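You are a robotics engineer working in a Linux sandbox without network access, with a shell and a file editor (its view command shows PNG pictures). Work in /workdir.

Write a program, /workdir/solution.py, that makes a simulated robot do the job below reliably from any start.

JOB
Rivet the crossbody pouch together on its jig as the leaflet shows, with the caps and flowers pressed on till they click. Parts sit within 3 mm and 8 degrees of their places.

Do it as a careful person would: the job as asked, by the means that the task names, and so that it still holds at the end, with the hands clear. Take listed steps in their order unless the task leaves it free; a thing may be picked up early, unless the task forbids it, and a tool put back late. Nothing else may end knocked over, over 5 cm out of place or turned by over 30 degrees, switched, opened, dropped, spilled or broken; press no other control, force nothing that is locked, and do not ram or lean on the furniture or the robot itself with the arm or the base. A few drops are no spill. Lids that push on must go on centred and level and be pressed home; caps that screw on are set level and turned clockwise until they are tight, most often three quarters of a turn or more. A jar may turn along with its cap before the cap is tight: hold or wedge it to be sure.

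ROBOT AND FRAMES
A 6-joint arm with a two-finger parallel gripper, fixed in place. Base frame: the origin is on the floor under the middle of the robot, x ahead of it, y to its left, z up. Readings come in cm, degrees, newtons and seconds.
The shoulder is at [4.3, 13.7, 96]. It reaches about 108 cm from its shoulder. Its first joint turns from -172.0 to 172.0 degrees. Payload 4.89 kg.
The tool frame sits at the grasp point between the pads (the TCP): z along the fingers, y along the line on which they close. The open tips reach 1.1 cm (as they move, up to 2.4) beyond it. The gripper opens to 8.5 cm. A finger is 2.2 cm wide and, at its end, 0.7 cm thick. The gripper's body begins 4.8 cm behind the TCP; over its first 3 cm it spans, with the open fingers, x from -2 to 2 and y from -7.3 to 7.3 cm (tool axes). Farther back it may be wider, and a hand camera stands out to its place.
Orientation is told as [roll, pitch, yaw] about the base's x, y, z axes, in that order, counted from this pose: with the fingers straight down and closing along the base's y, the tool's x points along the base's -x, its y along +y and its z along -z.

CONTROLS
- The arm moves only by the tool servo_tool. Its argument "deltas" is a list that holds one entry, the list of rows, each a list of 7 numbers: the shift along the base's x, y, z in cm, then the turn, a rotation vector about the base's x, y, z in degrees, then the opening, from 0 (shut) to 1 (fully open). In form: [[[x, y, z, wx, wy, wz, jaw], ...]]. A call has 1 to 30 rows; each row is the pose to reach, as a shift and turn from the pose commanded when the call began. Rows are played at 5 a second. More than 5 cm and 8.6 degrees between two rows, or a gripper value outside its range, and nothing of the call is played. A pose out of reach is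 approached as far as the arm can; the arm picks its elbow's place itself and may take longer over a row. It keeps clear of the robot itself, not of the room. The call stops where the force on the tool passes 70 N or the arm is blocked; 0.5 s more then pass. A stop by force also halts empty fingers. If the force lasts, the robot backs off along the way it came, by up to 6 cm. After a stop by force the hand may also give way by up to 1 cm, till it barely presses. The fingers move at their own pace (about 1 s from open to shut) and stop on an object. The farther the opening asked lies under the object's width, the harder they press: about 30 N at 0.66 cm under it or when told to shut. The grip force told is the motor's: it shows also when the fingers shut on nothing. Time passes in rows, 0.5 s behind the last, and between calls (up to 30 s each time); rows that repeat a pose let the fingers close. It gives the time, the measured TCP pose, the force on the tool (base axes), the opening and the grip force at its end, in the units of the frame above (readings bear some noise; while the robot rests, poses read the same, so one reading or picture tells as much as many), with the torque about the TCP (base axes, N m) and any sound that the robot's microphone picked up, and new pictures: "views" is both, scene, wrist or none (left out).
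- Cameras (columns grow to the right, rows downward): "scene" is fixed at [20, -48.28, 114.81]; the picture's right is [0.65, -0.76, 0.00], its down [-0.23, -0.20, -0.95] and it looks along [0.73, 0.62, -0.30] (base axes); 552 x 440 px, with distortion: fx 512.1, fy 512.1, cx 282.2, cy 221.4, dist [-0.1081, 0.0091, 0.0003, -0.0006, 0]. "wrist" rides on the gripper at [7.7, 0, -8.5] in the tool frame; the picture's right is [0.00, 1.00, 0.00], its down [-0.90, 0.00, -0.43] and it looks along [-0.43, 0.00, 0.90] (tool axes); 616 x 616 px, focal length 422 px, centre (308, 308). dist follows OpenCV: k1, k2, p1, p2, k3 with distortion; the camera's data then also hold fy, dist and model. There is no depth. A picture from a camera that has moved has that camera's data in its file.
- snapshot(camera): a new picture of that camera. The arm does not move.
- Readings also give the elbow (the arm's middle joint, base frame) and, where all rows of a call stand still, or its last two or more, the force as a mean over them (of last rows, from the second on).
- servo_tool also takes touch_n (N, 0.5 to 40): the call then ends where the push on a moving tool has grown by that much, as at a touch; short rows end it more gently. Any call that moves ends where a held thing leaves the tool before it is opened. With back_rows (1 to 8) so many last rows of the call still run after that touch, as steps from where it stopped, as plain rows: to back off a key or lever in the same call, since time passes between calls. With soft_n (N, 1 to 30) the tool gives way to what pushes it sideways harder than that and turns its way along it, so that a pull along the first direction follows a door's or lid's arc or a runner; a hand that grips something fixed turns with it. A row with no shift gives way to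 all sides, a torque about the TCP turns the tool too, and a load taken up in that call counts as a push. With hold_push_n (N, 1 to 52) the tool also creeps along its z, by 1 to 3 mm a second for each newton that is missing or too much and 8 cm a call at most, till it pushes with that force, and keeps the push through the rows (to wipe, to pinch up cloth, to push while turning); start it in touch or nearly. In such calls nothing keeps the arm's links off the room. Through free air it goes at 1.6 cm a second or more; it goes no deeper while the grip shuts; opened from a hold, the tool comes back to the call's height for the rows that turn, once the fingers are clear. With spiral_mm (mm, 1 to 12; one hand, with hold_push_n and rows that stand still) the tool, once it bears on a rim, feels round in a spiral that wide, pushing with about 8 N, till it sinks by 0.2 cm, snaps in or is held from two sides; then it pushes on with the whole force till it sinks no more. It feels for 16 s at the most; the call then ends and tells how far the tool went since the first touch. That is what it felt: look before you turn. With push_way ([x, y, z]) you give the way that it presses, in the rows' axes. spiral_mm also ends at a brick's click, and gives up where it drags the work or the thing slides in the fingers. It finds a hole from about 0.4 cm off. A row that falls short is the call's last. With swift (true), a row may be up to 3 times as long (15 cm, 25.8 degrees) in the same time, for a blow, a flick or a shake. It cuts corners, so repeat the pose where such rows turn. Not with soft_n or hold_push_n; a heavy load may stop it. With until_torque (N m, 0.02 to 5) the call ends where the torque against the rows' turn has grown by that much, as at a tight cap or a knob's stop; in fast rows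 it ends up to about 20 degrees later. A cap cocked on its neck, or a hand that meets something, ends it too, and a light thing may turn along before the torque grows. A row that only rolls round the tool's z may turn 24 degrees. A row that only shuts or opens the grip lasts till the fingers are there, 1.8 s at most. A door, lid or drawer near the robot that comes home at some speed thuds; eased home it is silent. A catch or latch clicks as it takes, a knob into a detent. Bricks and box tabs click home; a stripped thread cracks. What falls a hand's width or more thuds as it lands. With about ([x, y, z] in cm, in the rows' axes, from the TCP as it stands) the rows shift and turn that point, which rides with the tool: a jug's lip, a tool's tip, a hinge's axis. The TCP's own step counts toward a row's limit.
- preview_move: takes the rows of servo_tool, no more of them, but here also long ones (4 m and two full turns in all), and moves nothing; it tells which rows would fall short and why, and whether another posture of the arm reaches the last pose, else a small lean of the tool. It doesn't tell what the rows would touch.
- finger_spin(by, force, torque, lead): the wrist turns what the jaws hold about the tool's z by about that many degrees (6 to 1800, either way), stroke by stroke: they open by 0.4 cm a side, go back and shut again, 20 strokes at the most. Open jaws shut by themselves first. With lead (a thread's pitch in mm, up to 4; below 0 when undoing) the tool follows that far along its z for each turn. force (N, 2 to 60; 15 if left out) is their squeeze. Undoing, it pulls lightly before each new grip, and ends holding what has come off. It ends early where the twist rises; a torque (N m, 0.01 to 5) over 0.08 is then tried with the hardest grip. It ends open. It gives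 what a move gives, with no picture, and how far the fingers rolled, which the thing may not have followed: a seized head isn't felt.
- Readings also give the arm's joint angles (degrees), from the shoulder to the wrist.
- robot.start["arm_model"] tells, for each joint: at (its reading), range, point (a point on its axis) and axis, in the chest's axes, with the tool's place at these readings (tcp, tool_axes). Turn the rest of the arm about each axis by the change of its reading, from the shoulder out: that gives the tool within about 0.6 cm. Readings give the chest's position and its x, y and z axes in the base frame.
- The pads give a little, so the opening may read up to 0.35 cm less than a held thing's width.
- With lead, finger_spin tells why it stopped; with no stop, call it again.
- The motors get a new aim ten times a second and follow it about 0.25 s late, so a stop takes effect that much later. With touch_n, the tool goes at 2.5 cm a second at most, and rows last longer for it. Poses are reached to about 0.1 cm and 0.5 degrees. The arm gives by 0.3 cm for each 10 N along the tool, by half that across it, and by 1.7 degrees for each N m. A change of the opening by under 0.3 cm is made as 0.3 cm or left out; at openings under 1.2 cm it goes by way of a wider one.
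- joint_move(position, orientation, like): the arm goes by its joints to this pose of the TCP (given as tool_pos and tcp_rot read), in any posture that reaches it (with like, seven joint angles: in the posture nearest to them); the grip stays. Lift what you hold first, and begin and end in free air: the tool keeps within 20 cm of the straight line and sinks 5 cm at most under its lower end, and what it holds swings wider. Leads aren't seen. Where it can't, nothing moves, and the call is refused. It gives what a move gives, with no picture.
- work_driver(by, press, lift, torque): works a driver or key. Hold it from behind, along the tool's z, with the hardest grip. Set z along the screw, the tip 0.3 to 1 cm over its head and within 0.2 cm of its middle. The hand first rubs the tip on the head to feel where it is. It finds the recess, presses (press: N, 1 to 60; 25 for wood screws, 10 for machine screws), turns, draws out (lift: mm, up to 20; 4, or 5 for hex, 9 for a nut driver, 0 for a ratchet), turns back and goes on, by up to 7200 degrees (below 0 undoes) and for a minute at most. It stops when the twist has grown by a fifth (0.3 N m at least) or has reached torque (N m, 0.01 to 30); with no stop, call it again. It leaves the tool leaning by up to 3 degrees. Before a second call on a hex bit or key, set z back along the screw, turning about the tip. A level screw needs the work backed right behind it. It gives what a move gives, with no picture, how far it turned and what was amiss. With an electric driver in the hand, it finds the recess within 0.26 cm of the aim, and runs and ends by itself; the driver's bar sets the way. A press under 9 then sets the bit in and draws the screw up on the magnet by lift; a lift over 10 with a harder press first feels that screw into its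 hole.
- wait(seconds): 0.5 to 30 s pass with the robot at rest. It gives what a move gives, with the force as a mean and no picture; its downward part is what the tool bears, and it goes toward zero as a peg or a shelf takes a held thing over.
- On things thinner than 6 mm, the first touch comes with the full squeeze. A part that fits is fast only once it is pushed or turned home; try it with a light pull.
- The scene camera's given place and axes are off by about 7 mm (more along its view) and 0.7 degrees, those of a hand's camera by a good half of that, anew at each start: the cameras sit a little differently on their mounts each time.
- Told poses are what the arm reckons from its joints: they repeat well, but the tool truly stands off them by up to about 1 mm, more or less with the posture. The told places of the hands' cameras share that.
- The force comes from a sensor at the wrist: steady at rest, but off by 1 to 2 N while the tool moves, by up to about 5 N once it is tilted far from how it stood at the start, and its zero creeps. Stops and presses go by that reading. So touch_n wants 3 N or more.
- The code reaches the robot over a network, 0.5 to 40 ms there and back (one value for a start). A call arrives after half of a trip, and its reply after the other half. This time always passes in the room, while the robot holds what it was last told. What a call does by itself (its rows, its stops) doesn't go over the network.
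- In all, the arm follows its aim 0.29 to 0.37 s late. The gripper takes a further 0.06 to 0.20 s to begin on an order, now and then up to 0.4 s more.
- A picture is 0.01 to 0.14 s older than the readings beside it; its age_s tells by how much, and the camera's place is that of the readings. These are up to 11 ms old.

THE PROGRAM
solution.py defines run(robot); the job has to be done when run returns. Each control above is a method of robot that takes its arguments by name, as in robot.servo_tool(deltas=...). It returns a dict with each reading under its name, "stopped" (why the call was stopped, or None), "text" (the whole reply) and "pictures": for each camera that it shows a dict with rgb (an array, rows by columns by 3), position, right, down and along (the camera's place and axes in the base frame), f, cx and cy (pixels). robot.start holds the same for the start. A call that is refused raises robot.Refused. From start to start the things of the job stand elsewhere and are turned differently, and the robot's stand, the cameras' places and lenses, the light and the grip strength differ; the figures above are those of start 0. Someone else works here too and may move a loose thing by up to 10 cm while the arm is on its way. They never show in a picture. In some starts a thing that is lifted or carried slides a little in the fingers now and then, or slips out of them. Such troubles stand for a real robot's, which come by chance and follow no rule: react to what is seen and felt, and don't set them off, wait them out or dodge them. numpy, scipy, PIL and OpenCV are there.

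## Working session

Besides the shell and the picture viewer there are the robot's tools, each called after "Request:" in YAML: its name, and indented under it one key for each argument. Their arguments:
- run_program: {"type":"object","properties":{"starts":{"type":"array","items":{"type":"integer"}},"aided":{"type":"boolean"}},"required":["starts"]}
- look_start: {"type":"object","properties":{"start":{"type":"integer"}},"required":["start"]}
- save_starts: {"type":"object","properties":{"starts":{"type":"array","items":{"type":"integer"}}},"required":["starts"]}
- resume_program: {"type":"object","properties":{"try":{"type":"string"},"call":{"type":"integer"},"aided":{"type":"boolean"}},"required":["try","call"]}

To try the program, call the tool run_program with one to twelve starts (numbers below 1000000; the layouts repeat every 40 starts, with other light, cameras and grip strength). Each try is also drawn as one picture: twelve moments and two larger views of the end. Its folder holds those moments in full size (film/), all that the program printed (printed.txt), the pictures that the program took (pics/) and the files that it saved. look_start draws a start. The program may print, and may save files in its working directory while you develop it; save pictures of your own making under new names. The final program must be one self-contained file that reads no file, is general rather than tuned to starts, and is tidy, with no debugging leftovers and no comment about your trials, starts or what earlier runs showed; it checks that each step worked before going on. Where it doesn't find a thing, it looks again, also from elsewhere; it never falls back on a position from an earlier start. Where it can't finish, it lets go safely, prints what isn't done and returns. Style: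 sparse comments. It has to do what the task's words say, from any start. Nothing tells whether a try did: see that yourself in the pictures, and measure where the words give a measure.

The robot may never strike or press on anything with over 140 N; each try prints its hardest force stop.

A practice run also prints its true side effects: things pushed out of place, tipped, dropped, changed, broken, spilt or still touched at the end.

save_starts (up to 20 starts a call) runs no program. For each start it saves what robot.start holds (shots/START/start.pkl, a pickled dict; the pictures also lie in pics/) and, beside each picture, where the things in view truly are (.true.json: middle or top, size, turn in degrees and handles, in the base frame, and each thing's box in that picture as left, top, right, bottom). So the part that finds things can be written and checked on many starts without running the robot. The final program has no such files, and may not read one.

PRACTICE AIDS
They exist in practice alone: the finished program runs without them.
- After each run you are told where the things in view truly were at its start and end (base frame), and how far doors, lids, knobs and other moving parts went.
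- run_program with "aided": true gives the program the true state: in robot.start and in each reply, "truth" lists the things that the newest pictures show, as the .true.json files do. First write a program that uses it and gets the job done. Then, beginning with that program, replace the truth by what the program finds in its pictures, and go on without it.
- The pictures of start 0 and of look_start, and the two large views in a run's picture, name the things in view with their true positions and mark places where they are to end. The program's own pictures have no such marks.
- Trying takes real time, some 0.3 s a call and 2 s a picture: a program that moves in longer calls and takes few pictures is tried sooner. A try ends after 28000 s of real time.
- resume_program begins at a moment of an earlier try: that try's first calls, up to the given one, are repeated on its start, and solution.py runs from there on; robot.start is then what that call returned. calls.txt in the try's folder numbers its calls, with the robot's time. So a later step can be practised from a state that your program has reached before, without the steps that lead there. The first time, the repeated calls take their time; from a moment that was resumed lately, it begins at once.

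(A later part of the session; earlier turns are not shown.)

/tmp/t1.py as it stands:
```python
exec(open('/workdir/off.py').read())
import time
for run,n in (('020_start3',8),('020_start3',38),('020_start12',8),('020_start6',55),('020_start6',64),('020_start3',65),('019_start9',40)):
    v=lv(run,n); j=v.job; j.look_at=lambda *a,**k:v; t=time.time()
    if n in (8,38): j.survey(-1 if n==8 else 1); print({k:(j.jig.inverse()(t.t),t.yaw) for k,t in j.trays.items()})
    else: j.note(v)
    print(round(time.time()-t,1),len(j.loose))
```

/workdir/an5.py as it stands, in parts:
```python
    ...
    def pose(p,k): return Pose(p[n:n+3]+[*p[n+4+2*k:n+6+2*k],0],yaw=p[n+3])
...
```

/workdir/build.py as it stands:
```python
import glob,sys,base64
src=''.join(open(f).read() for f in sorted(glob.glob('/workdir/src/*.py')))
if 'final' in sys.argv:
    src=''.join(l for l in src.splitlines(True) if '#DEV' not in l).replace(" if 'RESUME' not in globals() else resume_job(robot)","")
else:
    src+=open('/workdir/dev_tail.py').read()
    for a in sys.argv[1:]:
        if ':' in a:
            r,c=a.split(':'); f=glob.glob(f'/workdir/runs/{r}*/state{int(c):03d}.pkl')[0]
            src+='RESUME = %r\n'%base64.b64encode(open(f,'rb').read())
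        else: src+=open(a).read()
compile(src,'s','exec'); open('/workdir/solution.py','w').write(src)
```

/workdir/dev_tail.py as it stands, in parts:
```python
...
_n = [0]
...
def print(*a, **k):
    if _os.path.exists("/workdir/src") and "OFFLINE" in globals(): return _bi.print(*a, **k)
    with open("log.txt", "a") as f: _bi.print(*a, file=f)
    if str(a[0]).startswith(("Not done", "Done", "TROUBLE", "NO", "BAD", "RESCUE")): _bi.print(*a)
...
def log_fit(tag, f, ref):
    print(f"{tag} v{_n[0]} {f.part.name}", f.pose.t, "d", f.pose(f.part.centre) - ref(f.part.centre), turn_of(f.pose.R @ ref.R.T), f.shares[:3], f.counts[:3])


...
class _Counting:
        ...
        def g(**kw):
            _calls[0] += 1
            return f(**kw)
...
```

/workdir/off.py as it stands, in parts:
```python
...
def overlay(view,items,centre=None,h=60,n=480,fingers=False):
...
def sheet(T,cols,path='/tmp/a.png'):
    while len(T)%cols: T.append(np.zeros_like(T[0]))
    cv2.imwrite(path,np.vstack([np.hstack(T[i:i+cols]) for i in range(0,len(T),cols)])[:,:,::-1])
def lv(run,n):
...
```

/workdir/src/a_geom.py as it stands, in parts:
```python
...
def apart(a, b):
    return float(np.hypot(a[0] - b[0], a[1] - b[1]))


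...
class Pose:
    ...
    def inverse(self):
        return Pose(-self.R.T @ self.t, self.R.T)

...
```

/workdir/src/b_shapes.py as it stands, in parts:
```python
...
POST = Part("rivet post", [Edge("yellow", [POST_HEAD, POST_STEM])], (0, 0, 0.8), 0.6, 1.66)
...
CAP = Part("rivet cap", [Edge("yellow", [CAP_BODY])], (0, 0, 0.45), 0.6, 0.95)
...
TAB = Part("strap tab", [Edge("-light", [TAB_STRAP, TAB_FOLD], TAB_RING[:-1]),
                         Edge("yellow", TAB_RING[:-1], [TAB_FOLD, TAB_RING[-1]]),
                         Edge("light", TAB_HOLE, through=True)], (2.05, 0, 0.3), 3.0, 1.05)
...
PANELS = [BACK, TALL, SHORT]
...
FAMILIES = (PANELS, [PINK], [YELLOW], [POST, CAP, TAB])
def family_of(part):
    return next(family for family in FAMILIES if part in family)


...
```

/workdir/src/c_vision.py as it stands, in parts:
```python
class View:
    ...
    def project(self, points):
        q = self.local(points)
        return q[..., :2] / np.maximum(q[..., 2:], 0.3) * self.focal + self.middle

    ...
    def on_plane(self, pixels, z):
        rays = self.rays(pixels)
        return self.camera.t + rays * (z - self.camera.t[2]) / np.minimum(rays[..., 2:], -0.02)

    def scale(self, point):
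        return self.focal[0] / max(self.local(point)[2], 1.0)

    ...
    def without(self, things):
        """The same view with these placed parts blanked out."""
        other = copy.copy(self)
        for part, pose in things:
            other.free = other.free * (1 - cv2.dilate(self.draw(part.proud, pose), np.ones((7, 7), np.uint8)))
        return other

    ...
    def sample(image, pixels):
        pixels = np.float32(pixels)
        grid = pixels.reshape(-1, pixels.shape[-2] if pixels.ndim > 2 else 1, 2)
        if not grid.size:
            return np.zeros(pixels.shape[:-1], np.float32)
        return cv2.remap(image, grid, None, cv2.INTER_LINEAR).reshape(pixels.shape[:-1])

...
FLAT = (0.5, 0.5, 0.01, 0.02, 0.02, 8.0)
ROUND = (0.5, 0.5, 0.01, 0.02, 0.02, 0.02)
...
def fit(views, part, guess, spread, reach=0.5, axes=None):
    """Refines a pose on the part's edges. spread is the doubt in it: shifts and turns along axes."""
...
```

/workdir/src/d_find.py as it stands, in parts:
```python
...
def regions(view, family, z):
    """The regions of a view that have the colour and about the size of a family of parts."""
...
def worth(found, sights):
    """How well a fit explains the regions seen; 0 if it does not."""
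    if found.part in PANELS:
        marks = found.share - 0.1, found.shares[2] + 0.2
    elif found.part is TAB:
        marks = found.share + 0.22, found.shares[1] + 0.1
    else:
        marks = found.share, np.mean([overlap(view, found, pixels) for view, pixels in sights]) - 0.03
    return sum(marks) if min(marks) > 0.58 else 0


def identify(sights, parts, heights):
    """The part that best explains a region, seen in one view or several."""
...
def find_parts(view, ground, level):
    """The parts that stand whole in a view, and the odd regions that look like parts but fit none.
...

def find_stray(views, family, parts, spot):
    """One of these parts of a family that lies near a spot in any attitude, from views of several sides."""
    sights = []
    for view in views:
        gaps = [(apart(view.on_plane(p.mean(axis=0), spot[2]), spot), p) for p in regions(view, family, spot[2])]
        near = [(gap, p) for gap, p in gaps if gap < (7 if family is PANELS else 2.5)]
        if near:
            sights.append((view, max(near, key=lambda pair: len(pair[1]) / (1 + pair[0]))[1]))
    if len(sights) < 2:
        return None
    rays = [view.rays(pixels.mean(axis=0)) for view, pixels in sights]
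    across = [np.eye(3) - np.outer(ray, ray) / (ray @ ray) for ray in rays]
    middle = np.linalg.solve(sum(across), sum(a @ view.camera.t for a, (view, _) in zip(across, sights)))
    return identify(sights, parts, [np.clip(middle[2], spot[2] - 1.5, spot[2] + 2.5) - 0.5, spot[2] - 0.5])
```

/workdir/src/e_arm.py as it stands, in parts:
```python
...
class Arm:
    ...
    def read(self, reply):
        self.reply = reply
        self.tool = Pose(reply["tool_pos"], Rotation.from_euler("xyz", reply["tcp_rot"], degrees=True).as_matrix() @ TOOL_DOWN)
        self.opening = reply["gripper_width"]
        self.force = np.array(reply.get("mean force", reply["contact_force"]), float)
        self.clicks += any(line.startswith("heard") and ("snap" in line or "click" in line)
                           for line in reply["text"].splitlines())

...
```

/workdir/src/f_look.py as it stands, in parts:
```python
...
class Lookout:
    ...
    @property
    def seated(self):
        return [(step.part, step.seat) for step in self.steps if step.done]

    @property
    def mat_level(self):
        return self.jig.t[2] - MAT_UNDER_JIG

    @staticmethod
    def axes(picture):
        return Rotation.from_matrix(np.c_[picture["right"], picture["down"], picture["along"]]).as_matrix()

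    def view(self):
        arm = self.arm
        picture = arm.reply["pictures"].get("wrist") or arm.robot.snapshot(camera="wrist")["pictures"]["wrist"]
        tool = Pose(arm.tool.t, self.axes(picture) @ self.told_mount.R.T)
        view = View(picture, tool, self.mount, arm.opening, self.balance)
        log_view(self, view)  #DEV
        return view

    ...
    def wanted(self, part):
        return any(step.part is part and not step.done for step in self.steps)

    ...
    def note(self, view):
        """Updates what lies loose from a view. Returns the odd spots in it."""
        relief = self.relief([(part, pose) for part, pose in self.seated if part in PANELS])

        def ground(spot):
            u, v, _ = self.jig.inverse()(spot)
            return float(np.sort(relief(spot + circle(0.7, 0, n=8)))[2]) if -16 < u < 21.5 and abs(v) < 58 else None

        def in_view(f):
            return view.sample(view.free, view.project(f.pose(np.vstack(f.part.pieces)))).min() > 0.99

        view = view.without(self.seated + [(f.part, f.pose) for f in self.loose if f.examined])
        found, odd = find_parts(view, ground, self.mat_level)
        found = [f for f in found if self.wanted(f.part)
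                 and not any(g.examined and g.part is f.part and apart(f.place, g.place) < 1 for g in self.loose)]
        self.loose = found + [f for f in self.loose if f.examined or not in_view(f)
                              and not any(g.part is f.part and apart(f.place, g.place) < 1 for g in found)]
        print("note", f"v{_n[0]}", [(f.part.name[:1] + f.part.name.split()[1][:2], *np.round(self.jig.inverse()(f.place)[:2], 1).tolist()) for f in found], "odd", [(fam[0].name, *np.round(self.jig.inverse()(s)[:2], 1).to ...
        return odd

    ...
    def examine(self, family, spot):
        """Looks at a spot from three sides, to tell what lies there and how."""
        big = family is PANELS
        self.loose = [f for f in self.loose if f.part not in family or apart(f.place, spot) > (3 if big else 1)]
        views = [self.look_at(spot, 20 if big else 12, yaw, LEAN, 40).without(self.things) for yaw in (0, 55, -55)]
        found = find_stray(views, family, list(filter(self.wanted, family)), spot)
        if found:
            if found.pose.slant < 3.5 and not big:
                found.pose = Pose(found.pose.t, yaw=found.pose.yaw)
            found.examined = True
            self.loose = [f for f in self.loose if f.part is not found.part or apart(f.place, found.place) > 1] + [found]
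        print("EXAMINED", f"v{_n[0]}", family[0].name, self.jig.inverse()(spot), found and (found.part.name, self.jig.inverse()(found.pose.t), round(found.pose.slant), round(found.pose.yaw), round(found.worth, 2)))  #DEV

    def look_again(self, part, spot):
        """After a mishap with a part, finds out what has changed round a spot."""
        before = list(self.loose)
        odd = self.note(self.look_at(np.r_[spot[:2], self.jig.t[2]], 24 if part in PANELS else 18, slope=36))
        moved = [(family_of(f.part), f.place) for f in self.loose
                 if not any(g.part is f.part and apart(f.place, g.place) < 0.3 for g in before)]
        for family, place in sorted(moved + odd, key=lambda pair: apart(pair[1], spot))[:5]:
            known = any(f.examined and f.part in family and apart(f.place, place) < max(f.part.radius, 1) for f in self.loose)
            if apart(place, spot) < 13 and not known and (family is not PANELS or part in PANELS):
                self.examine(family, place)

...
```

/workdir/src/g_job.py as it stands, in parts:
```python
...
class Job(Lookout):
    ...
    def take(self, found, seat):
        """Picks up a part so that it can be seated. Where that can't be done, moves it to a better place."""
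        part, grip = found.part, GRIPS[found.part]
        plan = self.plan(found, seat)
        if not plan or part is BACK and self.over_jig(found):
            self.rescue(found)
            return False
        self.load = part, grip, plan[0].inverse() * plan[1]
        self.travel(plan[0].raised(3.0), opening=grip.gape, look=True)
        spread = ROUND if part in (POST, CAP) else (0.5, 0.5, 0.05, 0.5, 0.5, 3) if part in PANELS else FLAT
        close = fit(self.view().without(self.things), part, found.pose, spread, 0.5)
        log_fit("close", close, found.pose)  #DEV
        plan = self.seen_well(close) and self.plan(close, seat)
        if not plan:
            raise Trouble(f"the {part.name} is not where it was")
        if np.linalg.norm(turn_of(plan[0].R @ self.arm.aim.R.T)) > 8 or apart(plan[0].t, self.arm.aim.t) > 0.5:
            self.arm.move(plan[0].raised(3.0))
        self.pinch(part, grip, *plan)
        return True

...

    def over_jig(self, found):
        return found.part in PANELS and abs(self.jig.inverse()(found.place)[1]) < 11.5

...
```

View /tmp/a.png

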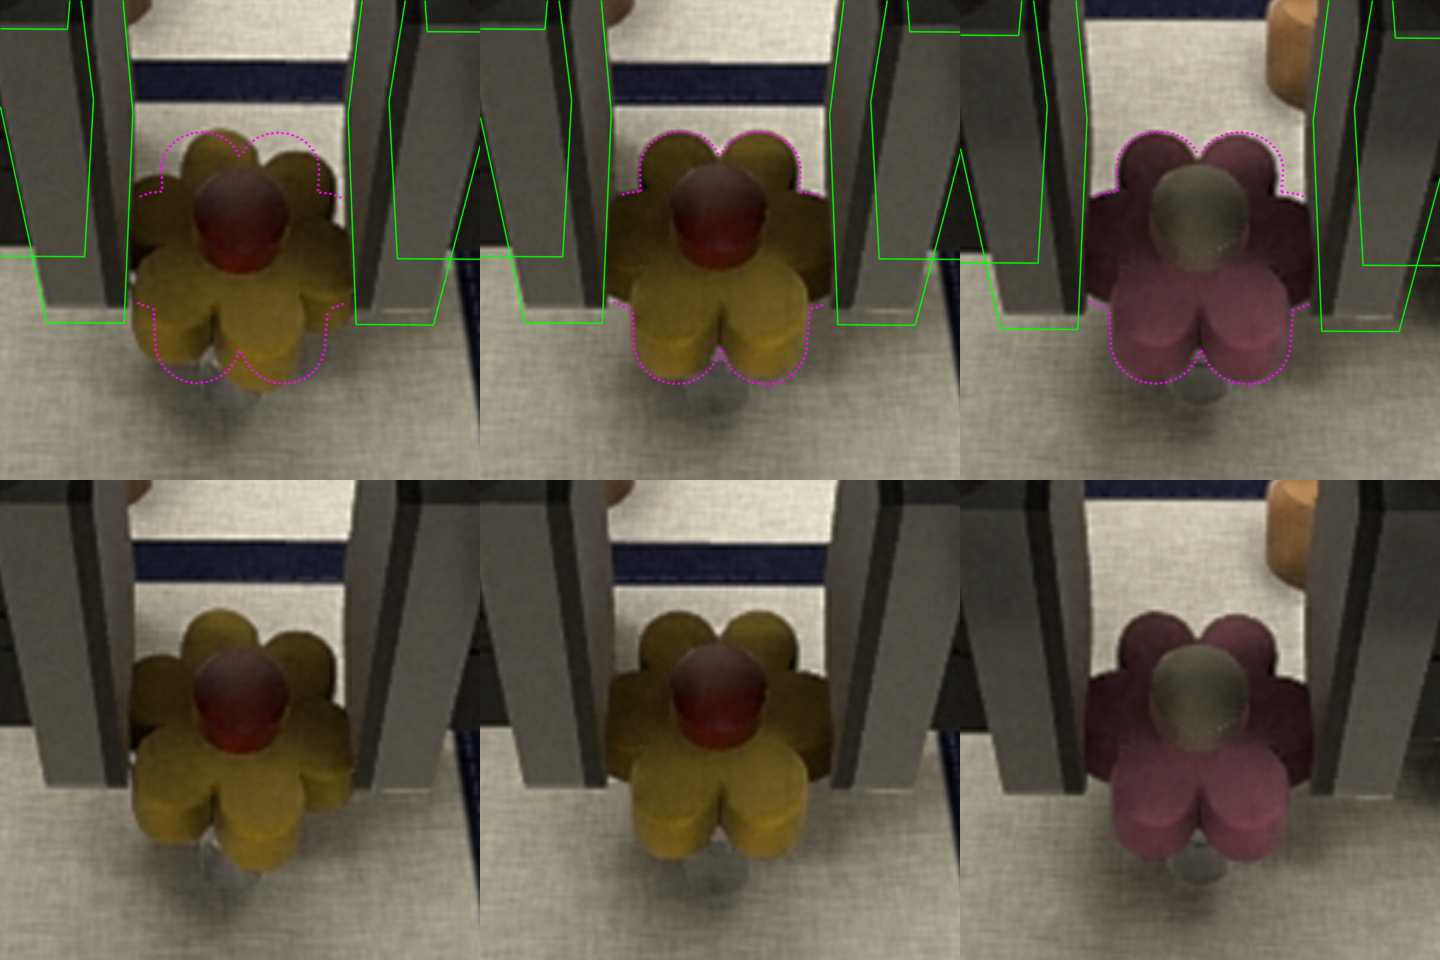

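```bash
cd /workdir && python - <<'E'
def sub(p,a,b):
    s=open(p).read(); assert s.count(a)==1,(p,a,s.count(a)); open(p,'w').write(s.replace(a,b))
def cut(p,a,b,new):
    s=open(p).read(); i=s.index(a); j=s.index(b,i) if b else len(s); open(p,'w').write(s[:i]+new+s[j:])
f='src/f_look.py'; g='src/g_job.py'; d='src/d_find.py'
cut(d,"def find_stray(",None,'''def crossing(sights):
    """The point nearest to the lines of sight."""
    rays = [view.rays(pixels.mean(axis=0)) for view, pixels in sights]
    across = [np.eye(3) - np.outer(ray, ray) / (ray @ ray) for ray in rays]
    return np.linalg.solve(sum(across), sum(a @ view.camera.t for a, (view, _) in zip(across, sights)))


def find_strays(views, family, parts, spot):
    """Those of these parts of a family that lie near a spot in any attitude, from views of several sides."""
    reach, link = (8, 5) if family is PANELS else (2.8, 1.5)
    seen = [[(view.on_plane(p.mean(axis=0), spot[2]), p) for p in regions(view, family, spot[2])] for view in views]
    seeds = sorted((place for group in seen for place, _ in group if apart(place, spot) < reach), key=lambda p: apart(p, spot))
    found, tried = [], set()
    for seed in seeds:
        nearest = [(view, *min(group, key=lambda region: apart(region[0], seed))) for view, group in zip(views, seen) if group]
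        sights = [(view, pixels) for view, place, pixels in nearest if apart(place, seed) < link]
        key = tuple(id(pixels) for _, pixels in sights)
        if len(sights) < 2 or key in tried or len(tried) > 5 or any(apart(seed, f.place) < max(link / 1.5, f.part.radius) for f in found):
            continue
        tried.add(key)
        best = identify(sights, parts, [np.clip(crossing(sights)[2], spot[2] - 1.5, spot[2] + 2.5) - 0.5, spot[2] - 0.5])
        if best and not any(apart(best.place, f.place) < 0.8 for f in found):
            found.append(best)
    return found


def seen_well(found):
    return found.shares[1] > 0.55 and found.share > 0.3 if found.part is TAB else found.share > 0.65


def refit(view, found, reach):
    spread = ROUND if found.part in (POST, CAP) else (0.5, 0.5, 0.05, 0.5, 0.5, 3) if found.part in PANELS else FLAT
    return fit(view, found.part, found.pose, spread, reach)


''')
cut(f,"        def in_view(f):","        print(\"note\"",'''        def still_there(f):
            if f.examined or view.sample(view.free, view.project(f.pose(np.vstack(f.part.pieces)))).min() < 0.99:
                return True
            again = refit(view, f, 0.3)
            return seen_well(again) and apart(again.place, f.place) < 0.3

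        self.loose = list(filter(still_there, self.loose))
        found, odd = find_parts(view.without(self.things), ground, self.mat_level)
        odd = [(family, spot) for family, spot in odd
               if not any(f.part in family and apart(f.place, spot) < (3 if family is PANELS else 0.8) for f in self.loose)]
        self.loose += [f for f in found if self.wanted(f.part)
                       and not any(g.part is f.part and apart(f.place, g.place) < 1 for g in self.loose)]
''')
cut(f,"        found = find_stray(views","    def look_again",'''        strays = find_strays(views, family, list(filter(self.wanted, family)), spot)
        for found in strays:
            if found.pose.slant < 3.5 and not big:
                found.pose = Pose(found.pose.t, yaw=found.pose.yaw)
            found.examined = True
            self.loose = [f for f in self.loose if f.part is not found.part or apart(f.place, found.place) > 1] + [found]
        print("EXAMINED", f"v{_n[0]}", family[0].name, self.jig.inverse()(spot), [(found.part.name, self.jig.inverse()(found.pose.t), round(found.pose.slant), round(found.pose.yaw), round(float(found.worth), 2)) for found in strays])  #DEV

''')
cut(f,"        moved = [(family_of","        for family, place in sorted",'''        moved = [(family_of(f.part), f.place) for f in self.loose if f not in before]
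''')
cut(g,"        spread = ROUND if part in (POST, CAP) else (0.5","        log_fit(\"close\"",'''        close = refit(self.view().without(self.things), found, 0.5)
''')
cut(g,"    @staticmethod\n    def seen_well","    def over_jig","")
s=open(g).read().replace("self.seen_well","seen_well"); open(g,'w').write(s)
E
cat > /tmp/t2.py <<'E'
exec(open('/workdir/off.py').read())
import time
def ex(run,ns,family,spot):
    vs=[lv(run,n) for n in ns]; j=vs[0].job; it=iter(vs); j.look_at=lambda *a,**k:next(it); t=time.time()
    j.examine(family,j.jig(spot)); print(round(time.time()-t,1))
v=lv('022_start6',31); j=v.job; print(len(j.loose)); print(j.note(v)); print(len(j.loose))
ex('022_start6',(32,33,34),FAMILIES[3],[0.44,-25.29,-0.38])
ex('022_start6',(14,15,16),FAMILIES[3],[9.53,-5.67,0.8])
ex('022_start5',(23,24,25),FAMILIES[3],[-0.03,3.36,0.8])
ex('022_start6',(81,82,83),FAMILIES[2],[-5.18,-18.97,-0.18])
E
python /tmp/t2.py; python /tmp/t1.py | cut -c1-150
```

```text
11
note v0 [('rpo', -0.4, -25.5)] odd []
[]
12
EXAMINED v0 rivet post [  0.44 -25.29  -0.38] [('rivet cap', array([  1.821, -25.366,  -0.519]), 92, 112, 1.42)]
1.9
EXAMINED v0 rivet post [ 9.53 -5.67  0.8 ] [('rivet post', array([ 9.544, -5.675, -0.025]), 0, 2, 1.81)]
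0.8
EXAMINED v0 rivet post [-0.03  3.36  0.8 ] [('rivet post', array([-0.021,  3.386, -0.007]), 0, -3, 1.65)]
0.8
EXAMINED v0 yellow flower [ -5.18 -18.97  -0.18] [('yellow flower', array([ -5.308, -18.968,  -0.871]), 0, -13, 1.77)]
0.4
note v0 [('spo', 4.4, -34.6), ('pfl', 9.6, -16.3), ('yfl', 9.4, -22.3), ('sta', -6.4, -37.2), ('sta', -6.2, -30.2), ('rpo', -6.9, -23.3), ('rpo', -6.8
{-1: (array([  0.59, -26.96,  -0.88]), -2.0713729858398438)}
0.6 17
note v0 [('bpa', 0.9, 33.9), ('tpo', 0.7, 19.9)] odd []
{1: (array([ 1.112, 26.896, -0.88 ]), -1.29071044921875)}
0.2 2
note v0 [('spo', 6.3, -36.3), ('pfl', 10.5, -17.7), ('yfl', 10.6, -23.7), ('rpo', -5.8, -17.2), ('rpo', -5.7, -25.6), ('rpo', -5.8, -21.4), ('sta', -4
{-1: (array([  2.056, -28.859,  -0.88 ]), 1.1176731586456299)}
0.5 17
note v0 [] odd [('back panel', 4.8, 0.8), ('back panel', 4.9, 0.8), ('rivet post', 10.4, 7.1)]
0.2 0
note v0 [('pfl', 9.4, -17.4), ('rca', 5.6, -16.8)] odd [('back panel', 3.5, -0.0), ('back panel', 3.5, -0.0), ('back panel', 3.5, 0.1), ('rivet post',
0.4 2
note v0 [('pfl', 10.2, -16.3), ('rca', 2.1, -15.4), ('rca', 4.3, -7.2), ('rca', 6.3, -19.8), ('rca', 6.5, -15.4), ('rca', 10.3, -21.8)] odd [('back pa
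0.5 6
note v0 [] odd [('back panel', 1.7, 24.7), ('back panel', 2.0, 24.6), ('back panel', 1.5, 24.8)]
0.3 0
```

```bash
cd /workdir && cat > /tmp/t3.py <<'E'
exec(open('/workdir/off.py').read())
vs=[lv('022_start6',n) for n in (32,33,34)]; j=vs[0].job; spot=j.jig([0.44,-25.29,-0.38])
print([(f.part.name,j.jig.inverse()(f.place)) for f in j.loose])
T=[]
for v in vs:
    w=v.without(j.things)
    for p in regions(w,FAMILIES[3],spot[2]):
        q=w.on_plane(p.mean(0),spot[2])
        if apart(q,spot)<4: print(j.jig.inverse()(q),len(p),len(p)/v.scale(q)**2)
    T.append(overlay(v,[],spot,70,400))
for v in vs:
    w=v.without(j.things); v.picture=dict(v.picture,rgb=np.dstack([w.brass*w.free*255]*3)); T.append(overlay(v,[],spot,70,400))
sheet(T,3)
E
python /tmp/t3.py
```

```text
[('short pocket', array([  5.6  , -35.751,  -0.717])), ('pink flower', array([  9.073, -16.956,  -0.18 ])), ('yellow flower', array([  9.413, -22.954,  -0.18 ])), ('strap tab', array([ -5.406, -32.351,  -0.58 ])), ('strap tab', array([ -5.011, -39.345,  -0.58 ])), ('rivet cap', array([  1.136, -16.608,  -0.43 ])), ('rivet cap', array([  1.391, -20.806,  -0.43 ])), ('rivet cap', array([  5.334, -16.371,  -0.43 ])), ('rivet cap', array([  5.82 , -24.768,  -0.43 ])), ('rivet cap', array([  5.58 , -20.573,  -0.43 ]))]
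[  0.373 -25.312  -0.38 ] 1834 2.5083626928376237
[ -0.487 -25.633  -0.38 ] 981 1.2463009050670586
[  1.509 -25.106  -0.38 ] 854 1.2481462318449164
[ -0.474 -25.469  -0.38 ] 894 1.1810747278513474
[  1.514 -24.936  -0.38 ] 894 1.2560311872009564
```

View /tmp/a.png

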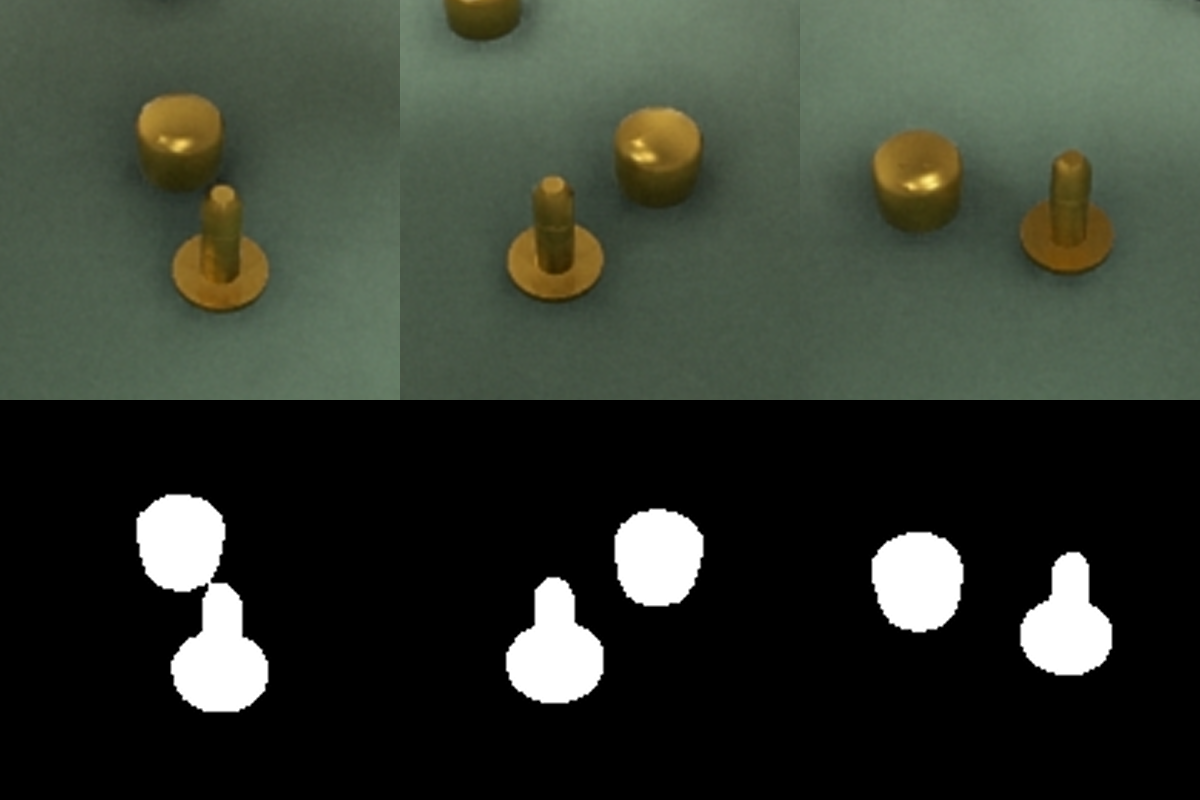

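```bash
cd /workdir && python - <<'E'
def sub(p,a,b):
    s=open(p).read(); assert s.count(a)==1,(p,a,s.count(a)); open(p,'w').write(s.replace(a,b))
d='src/d_find.py'
sub(d,"""        key = tuple(id(pixels)""","""        areas = [len(pixels) / view.scale(seed) ** 2 for view, pixels in sights]
        sights = [sight for sight, area in zip(sights, areas) if 0.5 < area / np.median(areas) < 1.6]
        key = tuple(id(pixels)""")
sub(d,"    return sum(marks) if min(marks) > 0.58 else 0","    return sum(marks) - 0.04 * (found.pose.slant > 50) if min(marks) > 0.58 else 0")
E
python /tmp/t2.py; python build.py
```

```text
11
note v0 [('rpo', -0.4, -25.5)] odd []
[]
12
EXAMINED v0 rivet post [  0.44 -25.29  -0.38] [('rivet post', array([ -0.433, -25.55 ,  -0.897]), 0, 0, 1.9), ('rivet cap', array([  1.589, -25.051,  -0.876]), 4, -2, 1.82)]
1.1
EXAMINED v0 rivet post [ 9.53 -5.67  0.8 ] [('rivet post', array([ 9.544, -5.675, -0.025]), 0, 2, 1.81)]
0.9
EXAMINED v0 rivet post [-0.03  3.36  0.8 ] [('rivet post', array([-0.021,  3.386, -0.007]), 0, -3, 1.65)]
0.9
EXAMINED v0 yellow flower [ -5.18 -18.97  -0.18] [('yellow flower', array([ -5.308, -18.968,  -0.871]), 0, -13, 1.77)]
0.4
```

Request:
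run_program:
  starts: [0,3,9,22]

```text
start 0: the program ran to its end; ended at 489 s after 245 calls; force stops 0; side effects: none; picture: runs/023_start0/film.png
truly, at the start (base frame, cm): rivet post middle [78.1, -0.6, 76.3], turned -90.0 degrees; rivet post middle [78.1, -4.8, 76.3], turned -90.0 degrees; rivet post middle [78.0, -9.0, 76.3], turned -90.0 degrees; rivet post middle [82.3, -0.7, 76.3], turned -90.0 degrees; rivet post middle [82.3, -4.9, 76.3], turned -90.0 degrees; rivet post middle [82.2, -9.0, 76.3], turned -90.0 degrees; back panel middle [86.5, 52.6, 76.2], turned -91.0 degrees; tall pocket middle [85.7, 38.7, 76.2], turned -91.0 degrees; short pocket middle [89.7, -20.0, 76.2], turned -90.0 degrees; strap tab middle [79.0, -16.0, 76.0], turned -90.0 degrees; strap tab middle [79.0, -23.0, 76.0], turned -90.0 degrees; rivet cap middle [86.5, -0.7, 76.0], turned -90.0 degrees; rivet cap middle [86.5, -4.9, 76.0], turned -90.0 degrees; rivet cap middle [86.4, -9.1, 76.0], turned -90.0 degrees; rivet cap middle [90.7, -0.7, 76.0], turned -90.0 degrees; rivet cap middle [90.7, -4.9, 76.0], turned -90.0 degrees
truly, at the end (base frame, cm): back panel middle [94.1, 16.5, 77.1], turned -90.0 degrees; tall pocket middle [92.2, 16.4, 77.3], turned -90.0 degrees; short pocket middle [90.2, 16.5, 77.6], turned -90.0 degrees; strap tab middle [98.8, 22.9, 77.5], turned 91.0 degrees; strap tab middle [98.8, 9.9, 77.5], turned -92.0 degrees; rivet cap middle [98.8, 12.1, 77.7], turned -156.0 degrees; rivet cap middle [94.8, 12.1, 77.7], turned -91.0 degrees; rivet cap middle [85.3, 20.9, 77.7], turned -91.0 degrees; rivet cap middle [98.8, 20.9, 77.7], turned -159.0 degrees; rivet cap middle [94.8, 20.9, 77.7], turned -116.0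 degrees; rivet cap middle [85.3, 12.1, 77.7], turned -91.0 degrees; felt flower middle [88.3, 18.1, 77.8], turned -90.0 degrees; felt flower middle [90.1, 14.6, 77.8], turned -90.0 degrees; rivet jig middle [94.0, 16.5, 76.1], turned -90.0 degrees; crossbody pouch leaflet middle [118.5, 16.5, 88.3], turned -90.0 degrees; rivet tray middle [85.8, -12.5, 75.6], turned -90.0 degrees
TROUBLE post 4 the part left the fingers v18 [ 9.32 -4.39  3.77] 0.0
Done: the pouch is riveted together.

start 3: the program ran to its end; ended at 452 s after 219 calls; force stops 0; side effects: none; picture: runs/023_start3/film.png
truly, at the start (base frame, cm): rivet post middle [78.7, 6.6, 76.3], turned -92.0 degrees; rivet post middle [78.6, 2.4, 76.3], turned -92.0 degrees; rivet post middle [78.4, -1.8, 76.3], turned -92.0 degrees; rivet post middle [82.9, 6.4, 76.3], turned -92.0 degrees; rivet post middle [82.8, 2.3, 76.3], turned -92.0 degrees; rivet post middle [82.6, -1.9, 76.3], turned -92.0 degrees; back panel middle [86.7, 55.4, 76.2], turned -91.0 degrees; tall pocket middle [86.0, 41.4, 76.2], turned -91.0 degrees; short pocket middle [89.7, -13.1, 76.2], turned -92.0 degrees; strap tab middle [79.2, -8.8, 76.0], turned -92.0 degrees; strap tab middle [79.0, -15.8, 76.0], turned -92.0 degrees; rivet cap middle [87.1, 6.3, 76.0], turned -92.0 degrees; rivet cap middle [87.0, 2.1, 76.0], turned -92.0 degrees; rivet cap middle [86.8, -2.1, 76.0], turned -92.0 degrees; rivet cap middle [91.3, 6.1, 76.0], turned -92.0 degrees; rivet cap middle [91.2, 1.9, 76.0], turned -92.0 degrees
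truly, at the end (base frame, cm): back panel middle [94.1, 21.5, 77.1], turned -90.0 degrees; tall pocket middle [92.2, 21.5, 77.3], turned -90.0 degrees; short pocket middle [90.2, 21.4, 77.6], turned -90.0 degrees; strap tab middle [98.7, 28.1, 77.5], turned 91.0 degrees; strap tab middle [98.8, 14.9, 77.5], turned -91.0 degrees; rivet cap middle [98.8, 17.0, 77.7], turned -156.0 degrees; rivet cap middle [94.8, 17.1, 77.7], turned -92.0 degrees; rivet cap middle [85.3, 25.8, 77.7], turned -91.0 degrees; rivet cap middle [98.8, 25.9, 77.7], turned 150.0 degrees; rivet cap middle [94.8, 25.9, 77.7], turned -92.0 degrees; rivet cap middle [85.3, 17.1, 77.7], turned -93.0 degrees; felt flower middle [88.3, 23.0, 77.8], turned -92.0 degrees; felt flower middle [90.1, 19.5, 77.8], turned -90.0 degrees; rivet jig middle [94.0, 21.5, 76.1], turned -90.0 degrees; crossbody pouch leaflet middle [118.5, 21.5, 88.3], turned -90.0 degrees; panel tray middle [86.5, 48.4, 75.6], turned -91.0 degrees
Done: the pouch is riveted together.

start 9: the program ran to its end; ended at 480 s after 235 calls; force stops 0; side effects: none; picture: runs/023_start9/film.png
truly, at the start (base frame, cm): rivet post middle [75.3, 11.6, 76.3], turned -93.0 degrees; rivet post middle [75.1, 7.4, 76.3], turned -93.0 degrees; rivet post middle [74.9, 3.2, 76.3], turned -93.0 degrees; rivet post middle [79.5, 11.4, 76.3], turned -93.0 degrees; rivet post middle [79.3, 7.2, 76.3], turned -93.0 degrees; rivet post middle [79.1, 3.0, 76.3], turned -93.0 degrees; back panel middle [82.0, 65.1, 76.2], turned -88.0 degrees; tall pocket middle [82.1, 51.1, 76.2], turned -88.0 degrees; short pocket middle [86.2, -8.2, 76.2], turned -93.0 degrees; strap tab middle [75.7, -3.9, 76.0], turned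 -93.0 degrees; strap tab middle [75.4, -10.8, 76.0], turned -93.0 degrees; rivet cap middle [83.7, 11.2, 76.0], turned -93.0 degrees; rivet cap middle [83.5, 7.0, 76.0], turned -93.0 degrees; rivet cap middle [83.3, 2.8, 76.0], turned -93.0 degrees; rivet cap middle [87.9, 11.0, 76.0], turned -93.0 degrees; rivet cap middle [87.7, 6.8, 76.0], turned -93.0 degrees
truly, at the end (base frame, cm): back panel middle [89.1, 26.6, 77.1], turned -90.0 degrees; tall pocket middle [87.2, 26.5, 77.3], turned -90.0 degrees; short pocket middle [85.2, 26.5, 77.6], turned -90.0 degrees; strap tab middle [93.7, 33.1, 77.5], turned 92.0 degrees; strap tab middle [93.8, 20.0, 77.5], turned -92.0 degrees; rivet cap middle [93.8, 22.1, 77.7], turned -112.0 degrees; rivet cap middle [89.8, 22.1, 77.7], turned -100.0 degrees; rivet cap middle [80.4, 30.9, 77.7], turned -95.0 degrees; rivet cap middle [93.8, 30.9, 77.7], turned 158.0 degrees; rivet cap middle [89.9, 30.9, 77.7], turned -102.0 degrees; rivet cap middle [80.3, 22.1, 77.7], turned -102.0 degrees; felt flower middle [83.3, 28.1, 77.8], turned -92.0 degrees; felt flower middle [85.1, 24.6, 77.8], turned -90.0 degrees; rivet jig middle [89.0, 26.5, 76.1], turned -90.0 degrees; crossbody pouch leaflet middle [113.5, 26.5, 88.3], turned -90.0 degrees; rivet tray middle [82.6, -0.5, 75.6], turned -93.0 degrees
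Done: the pouch is riveted together.

start 22: the program ran to its end; ended at 451 s after 221 calls; force stops 0; side effects: none; picture: runs/023_start22/film.png
truly, at the start (base frame, cm): rivet post middle [78.9, 5.2, 76.3], turned -92.0 degrees; rivet post middle [78.8, 1.0, 76.3], turned -92.0 degrees; rivet post middle [78.6, -3.2, 76.3], turned -92.0 degrees; rivet post middle [83.1, 5.1, 76.3], turned -92.0 degrees; rivet post middle [83.0, 0.9, 76.3], turned -92.0 degrees; rivet post middle [82.8, -3.3, 76.3], turned -92.0 degrees; back panel middle [88.0, 57.5, 76.2], turned -90.0 degrees; tall pocket middle [87.6, 43.5, 76.2], turned -90.0 degrees; short pocket middle [90.0, -14.5, 76.2], turned -92.0 degrees; strap tab middle [79.4, -10.2, 76.0], turned -92.0 degrees; strap tab middle [79.2, -17.2, 76.0], turned -92.0 degrees; rivet cap middle [87.3, 4.9, 76.0], turned -92.0 degrees; rivet cap middle [87.2, 0.7, 76.0], turned -92.0 degrees; rivet cap middle [87.0, -3.5, 76.0], turned -92.0 degrees; rivet cap middle [91.5, 4.8, 76.0], turned -92.0 degrees; rivet cap middle [91.4, 0.6, 76.0], turned -92.0 degrees
truly, at the end (base frame, cm): back panel middle [94.1, 21.5, 77.1], turned -90.0 degrees; tall pocket middle [92.2, 21.6, 77.3], turned -90.0 degrees; short pocket middle [90.2, 21.4, 77.6], turned -90.0 degrees; strap tab middle [98.8, 28.0, 77.5], turned 90.0 degrees; strap tab middle [98.8, 14.9, 77.5], turned -92.0 degrees; rivet cap middle [98.8, 17.1, 77.7], turned -157.0 degrees; rivet cap middle [94.8, 17.1, 77.7], turned -93.0 degrees; rivet cap middle [85.4, 25.9, 77.7], turned -93.0 degrees; rivet cap middle [98.8, 25.9, 77.7], turned -159.0 degrees; rivet cap middle [94.9, 25.9, 77.7], turned -92.0 degrees; rivet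 cap middle [85.3, 17.1, 77.7], turned -93.0 degrees; felt flower middle [88.3, 23.0, 77.8], turned -90.0 degrees; felt flower middle [90.1, 19.5, 77.8], turned -90.0 degrees; rivet jig middle [94.0, 21.5, 76.1], turned -90.0 degrees; crossbody pouch leaflet middle [118.5, 21.5, 88.3], turned -90.0 degrees; rivet tray middle [86.3, -6.8, 75.6], turned -92.0 degrees
Done: the pouch is riveted together.
```

```bash
cd /workdir; for d in runs/022* runs/023*; do echo $d $(grep -c "heard: snap" $d/log.txt) $(grep -c "  probe" $d/log.txt) $(grep -c "  tips" $d/log.txt) $(grep -c BAD $d/log.txt); done; cat st.py; python st.py 022 023; cp -r src src_v3
```

```text
runs/022_start2 8 19 2 0
runs/022_start5 8 19 6 0
runs/022_start6 8 19 5 0
runs/023_start0 8 19 2 0
runs/023_start22 8 19 2 0
runs/023_start3 8 19 2 0
runs/023_start9 8 19 5 0
import sys,glob,re,numpy as np,collections
np.set_printoptions(precision=2,suppress=True,linewidth=170)
D=collections.defaultdict(list); probes=collections.Counter()
for pat in sys.argv[1:]:
  for f in sorted(glob.glob(f'runs/{pat}*/log.txt')):
    run=f.split('/')[1]; part=None; prev=None
    for l in open(f):
        m=re.match(r'(close|hand|mark|after) (v\d+) ([a-z\' ]+?) \[(.*?)\] d \[(.*?)\] \[(.*?)\] \[(.*?)\]',l)
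        if m:
            a=[np.array(x.split(),float) for x in m.groups()[3:]]
            D[m[1],m[3]].append((run,m[2],np.r_[a[1],a[2],a[3][0]]))
            if m[1]=='hand': part=m[3]
        if l.startswith('  probe'): probes[part,'first' if '[0. 0. 0.]' in l[:20] else 'more']+=1
        if l.startswith('  tips'): probes[part,'tips']+=1
for k in sorted(D):
    X=np.array([x[2] for x in D[k]]); med=np.median(X,0); s=np.maximum(1.48*np.median(abs(X-med),0),[.03,.03,.03,.5,.5,.5,.08])
    print(k,len(X),'med',med,'sd',s)
    if k[0]!='close':
        o=[x for x in D[k] if (abs(x[2]-med)>4*s).any()]
        for x in o[:5]: print('      ',x[0],x[1],x[2])
print(dict(probes))
('after', 'back panel') 7 med [ 0.02  0.02 -0.02 -0.09  0.    0.14  0.89] sd [0.03 0.03 0.06 0.5  0.5  0.5  0.08]
('after', 'pink flower') 7 med [-0.03 -0.01  0.01 -0.16  0.54  0.05  0.99] sd [0.04 0.04 0.03 0.5  0.5  1.21 0.08]
('after', 'rivet cap') 10 med [ 0.04  0.01  0.    0.34 -0.3   0.    0.99] sd [0.03 0.03 0.03 0.58 0.5  0.5  0.08]
('after', 'rivet post') 102 med [ 0.06  0.01  0.   -0.04 -0.81  0.    1.  ] sd [0.03 0.03 0.03 0.73 0.63 0.5  0.08]
       023_start3 v27 [ 0.08 -0.01 -0.    0.85  2.62 -0.01  0.9 ]
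       023_start3 v27 [ 0.05 -0.03 -0.    0.66  2.32 -0.    0.92]
('after', 'short pocket') 7 med [-0.01  0.01 -0.03  0.15  0.1   0.    1.  ] sd [0.03 0.04 0.03 0.5  0.5  0.5  0.08]
('after', 'strap tab') 28 med [ 0.01 -0.05  0.04  0.01 -0.1  -0.17  0.55] sd [0.04 0.1  0.03 0.5  0.5  1.07 0.08]
('after', 'tall pocket') 7 med [ 0.    0.01  0.03 -0.07 -0.07 -0.11  1.  ] sd [0.03 0.03 0.03 0.5  0.5  0.5  0.08]
('after', 'yellow flower') 7 med [ 0.07  0.01 -0.02 -0.03  0.51  0.15  0.99] sd [0.03 0.03 0.03 0.5  0.5  0.5  0.08]
('close', 'back panel') 7 med [-0.02  0.03  0.   -0.07  0.03  0.04  0.98] sd [0.07 0.07 0.03 0.5  0.5  0.5  0.08]
('close', 'pink flower') 7 med [0.   0.04 0.   0.   0.   0.52 0.99] sd [0.09 0.06 0.03 0.5  0.5  0.74 0.08]
('close', 'rivet cap') 42 med [-0.01 -0.01  0.    0.    0.    0.    0.96] sd [0.07 0.04 0.03 0.5  0.5  0.5  0.08]
('close', 'rivet post') 47 med [0.   0.01 0.   0.   0.   0.   1.  ] sd [0.04 0.03 0.03 0.5  0.5  0.5  0.08]
('close', 'short pocket') 7 med [-0.01  0.01  0.02  0.06 -0.05  0.02  1.  ] sd [0.03 0.09 0.03 0.5  0.5  0.5  0.08]
('close', 'strap tab') 14 med [ 0.01  0.    0.    0.    0.   -0.2   0.86] sd [0.03 0.04 0.03 0.5  0.5  0.5  0.08]
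('close', 'tall pocket') 7 med [ 0.03  0.   -0.01  0.    0.06 -0.01  1.  ] sd [0.03 0.07 0.03 0.5  0.5  0.5  0.08]
('close', 'yellow flower') 8 med [ 0.02  0.01  0.    0.    0.   -0.03  0.98] sd [0.05 0.06 0.03 0.5  0.5  0.72 0.08]
('hand', 'back panel') 7 med [-0.03 -0.01  0.02 -0.02 -0.09 -0.07  0.98] sd [0.03 0.03 0.03 0.5  0.5  0.5  0.08]
('hand', 'pink flower') 7 med [ 0.03  0.01 -0.02  0.06  0.54 -0.01  0.95] sd [0.03 0.03 0.03 0.5  0.5  0.5  0.08]
('hand', 'rivet cap') 42 med [-0.03  0.01 -0.01  0.    0.09  0.    0.88] sd [0.04 0.03 0.03 0.5  0.5  0.5  0.08]
('hand', 'rivet post') 42 med [-0.04  0.01  0.    0.01 -0.01  0.    0.97] sd [0.03 0.03 0.03 0.5  0.5  0.5  0.08]
('hand', 'short pocket') 7 med [ 0.01  0.    0.01  0.05 -0.03  0.26  1.  ] sd [0.03 0.03 0.03 0.5  0.5  0.5  0.08]
       022_start5 v48 [ 0.01 -0.    0.03  0.27 -3.27  3.42  1.  ]
       023_start3 v36 [-0.01 -0.    0.01 -0.   -3.21  0.28  1.  ]
('hand', 'strap tab') 14 med [ 0.    0.01  0.    0.12 -0.06 -0.06  0.56] sd [0.03 0.06 0.03 0.5  0.5  1.35 0.08]
('hand', 'tall pocket') 7 med [ 0.    0.    0.    0.03 -0.09  0.03  1.  ] sd [0.03 0.03 0.03 0.5  0.5  0.5  0.08]
('hand', 'yellow flower') 8 med [ 0.05  0.01 -0.01 -0.03  0.74 -0.08  0.93] sd [0.03 0.03 0.03 0.5  0.5  0.5  0.08]
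       022_start6 v79 [-0.05  0.09  0.01  0.07 -0.47 -1.22  0.12]
('mark', "pocket's face") 14 med [ 0.15  0.02  0.    0.    0.   -0.08  0.96] sd [0.07 0.04 0.03 0.5  0.5  0.5  0.08]
('mark', "post's tip") 56 med [ 0.01 -0.01  0.    0.    0.    0.    1.  ] sd [0.03 0.04 0.03 0.5  0.5  0.5  0.08]
('mark', 'socket ring') 42 med [ 0.   -0.01  0.    0.    0.    0.    1.  ] sd [0.03 0.03 0.03 0.5  0.5  0.5  0.08]
{('rivet post', 'first'): 42, ('back panel', 'first'): 7, ('tall pocket', 'first'): 7, ('short pocket', 'first'): 7, ('strap tab', 'first'): 14, ('rivet cap', 'first'): 42, ('yellow flower', 'first'): 7, ('yellow flower', 'tips'): 7, ('pink flower', 'first'): 7, ('pink flower', 'tips'): 7, ('rivet cap', 'tips'): 10}
```

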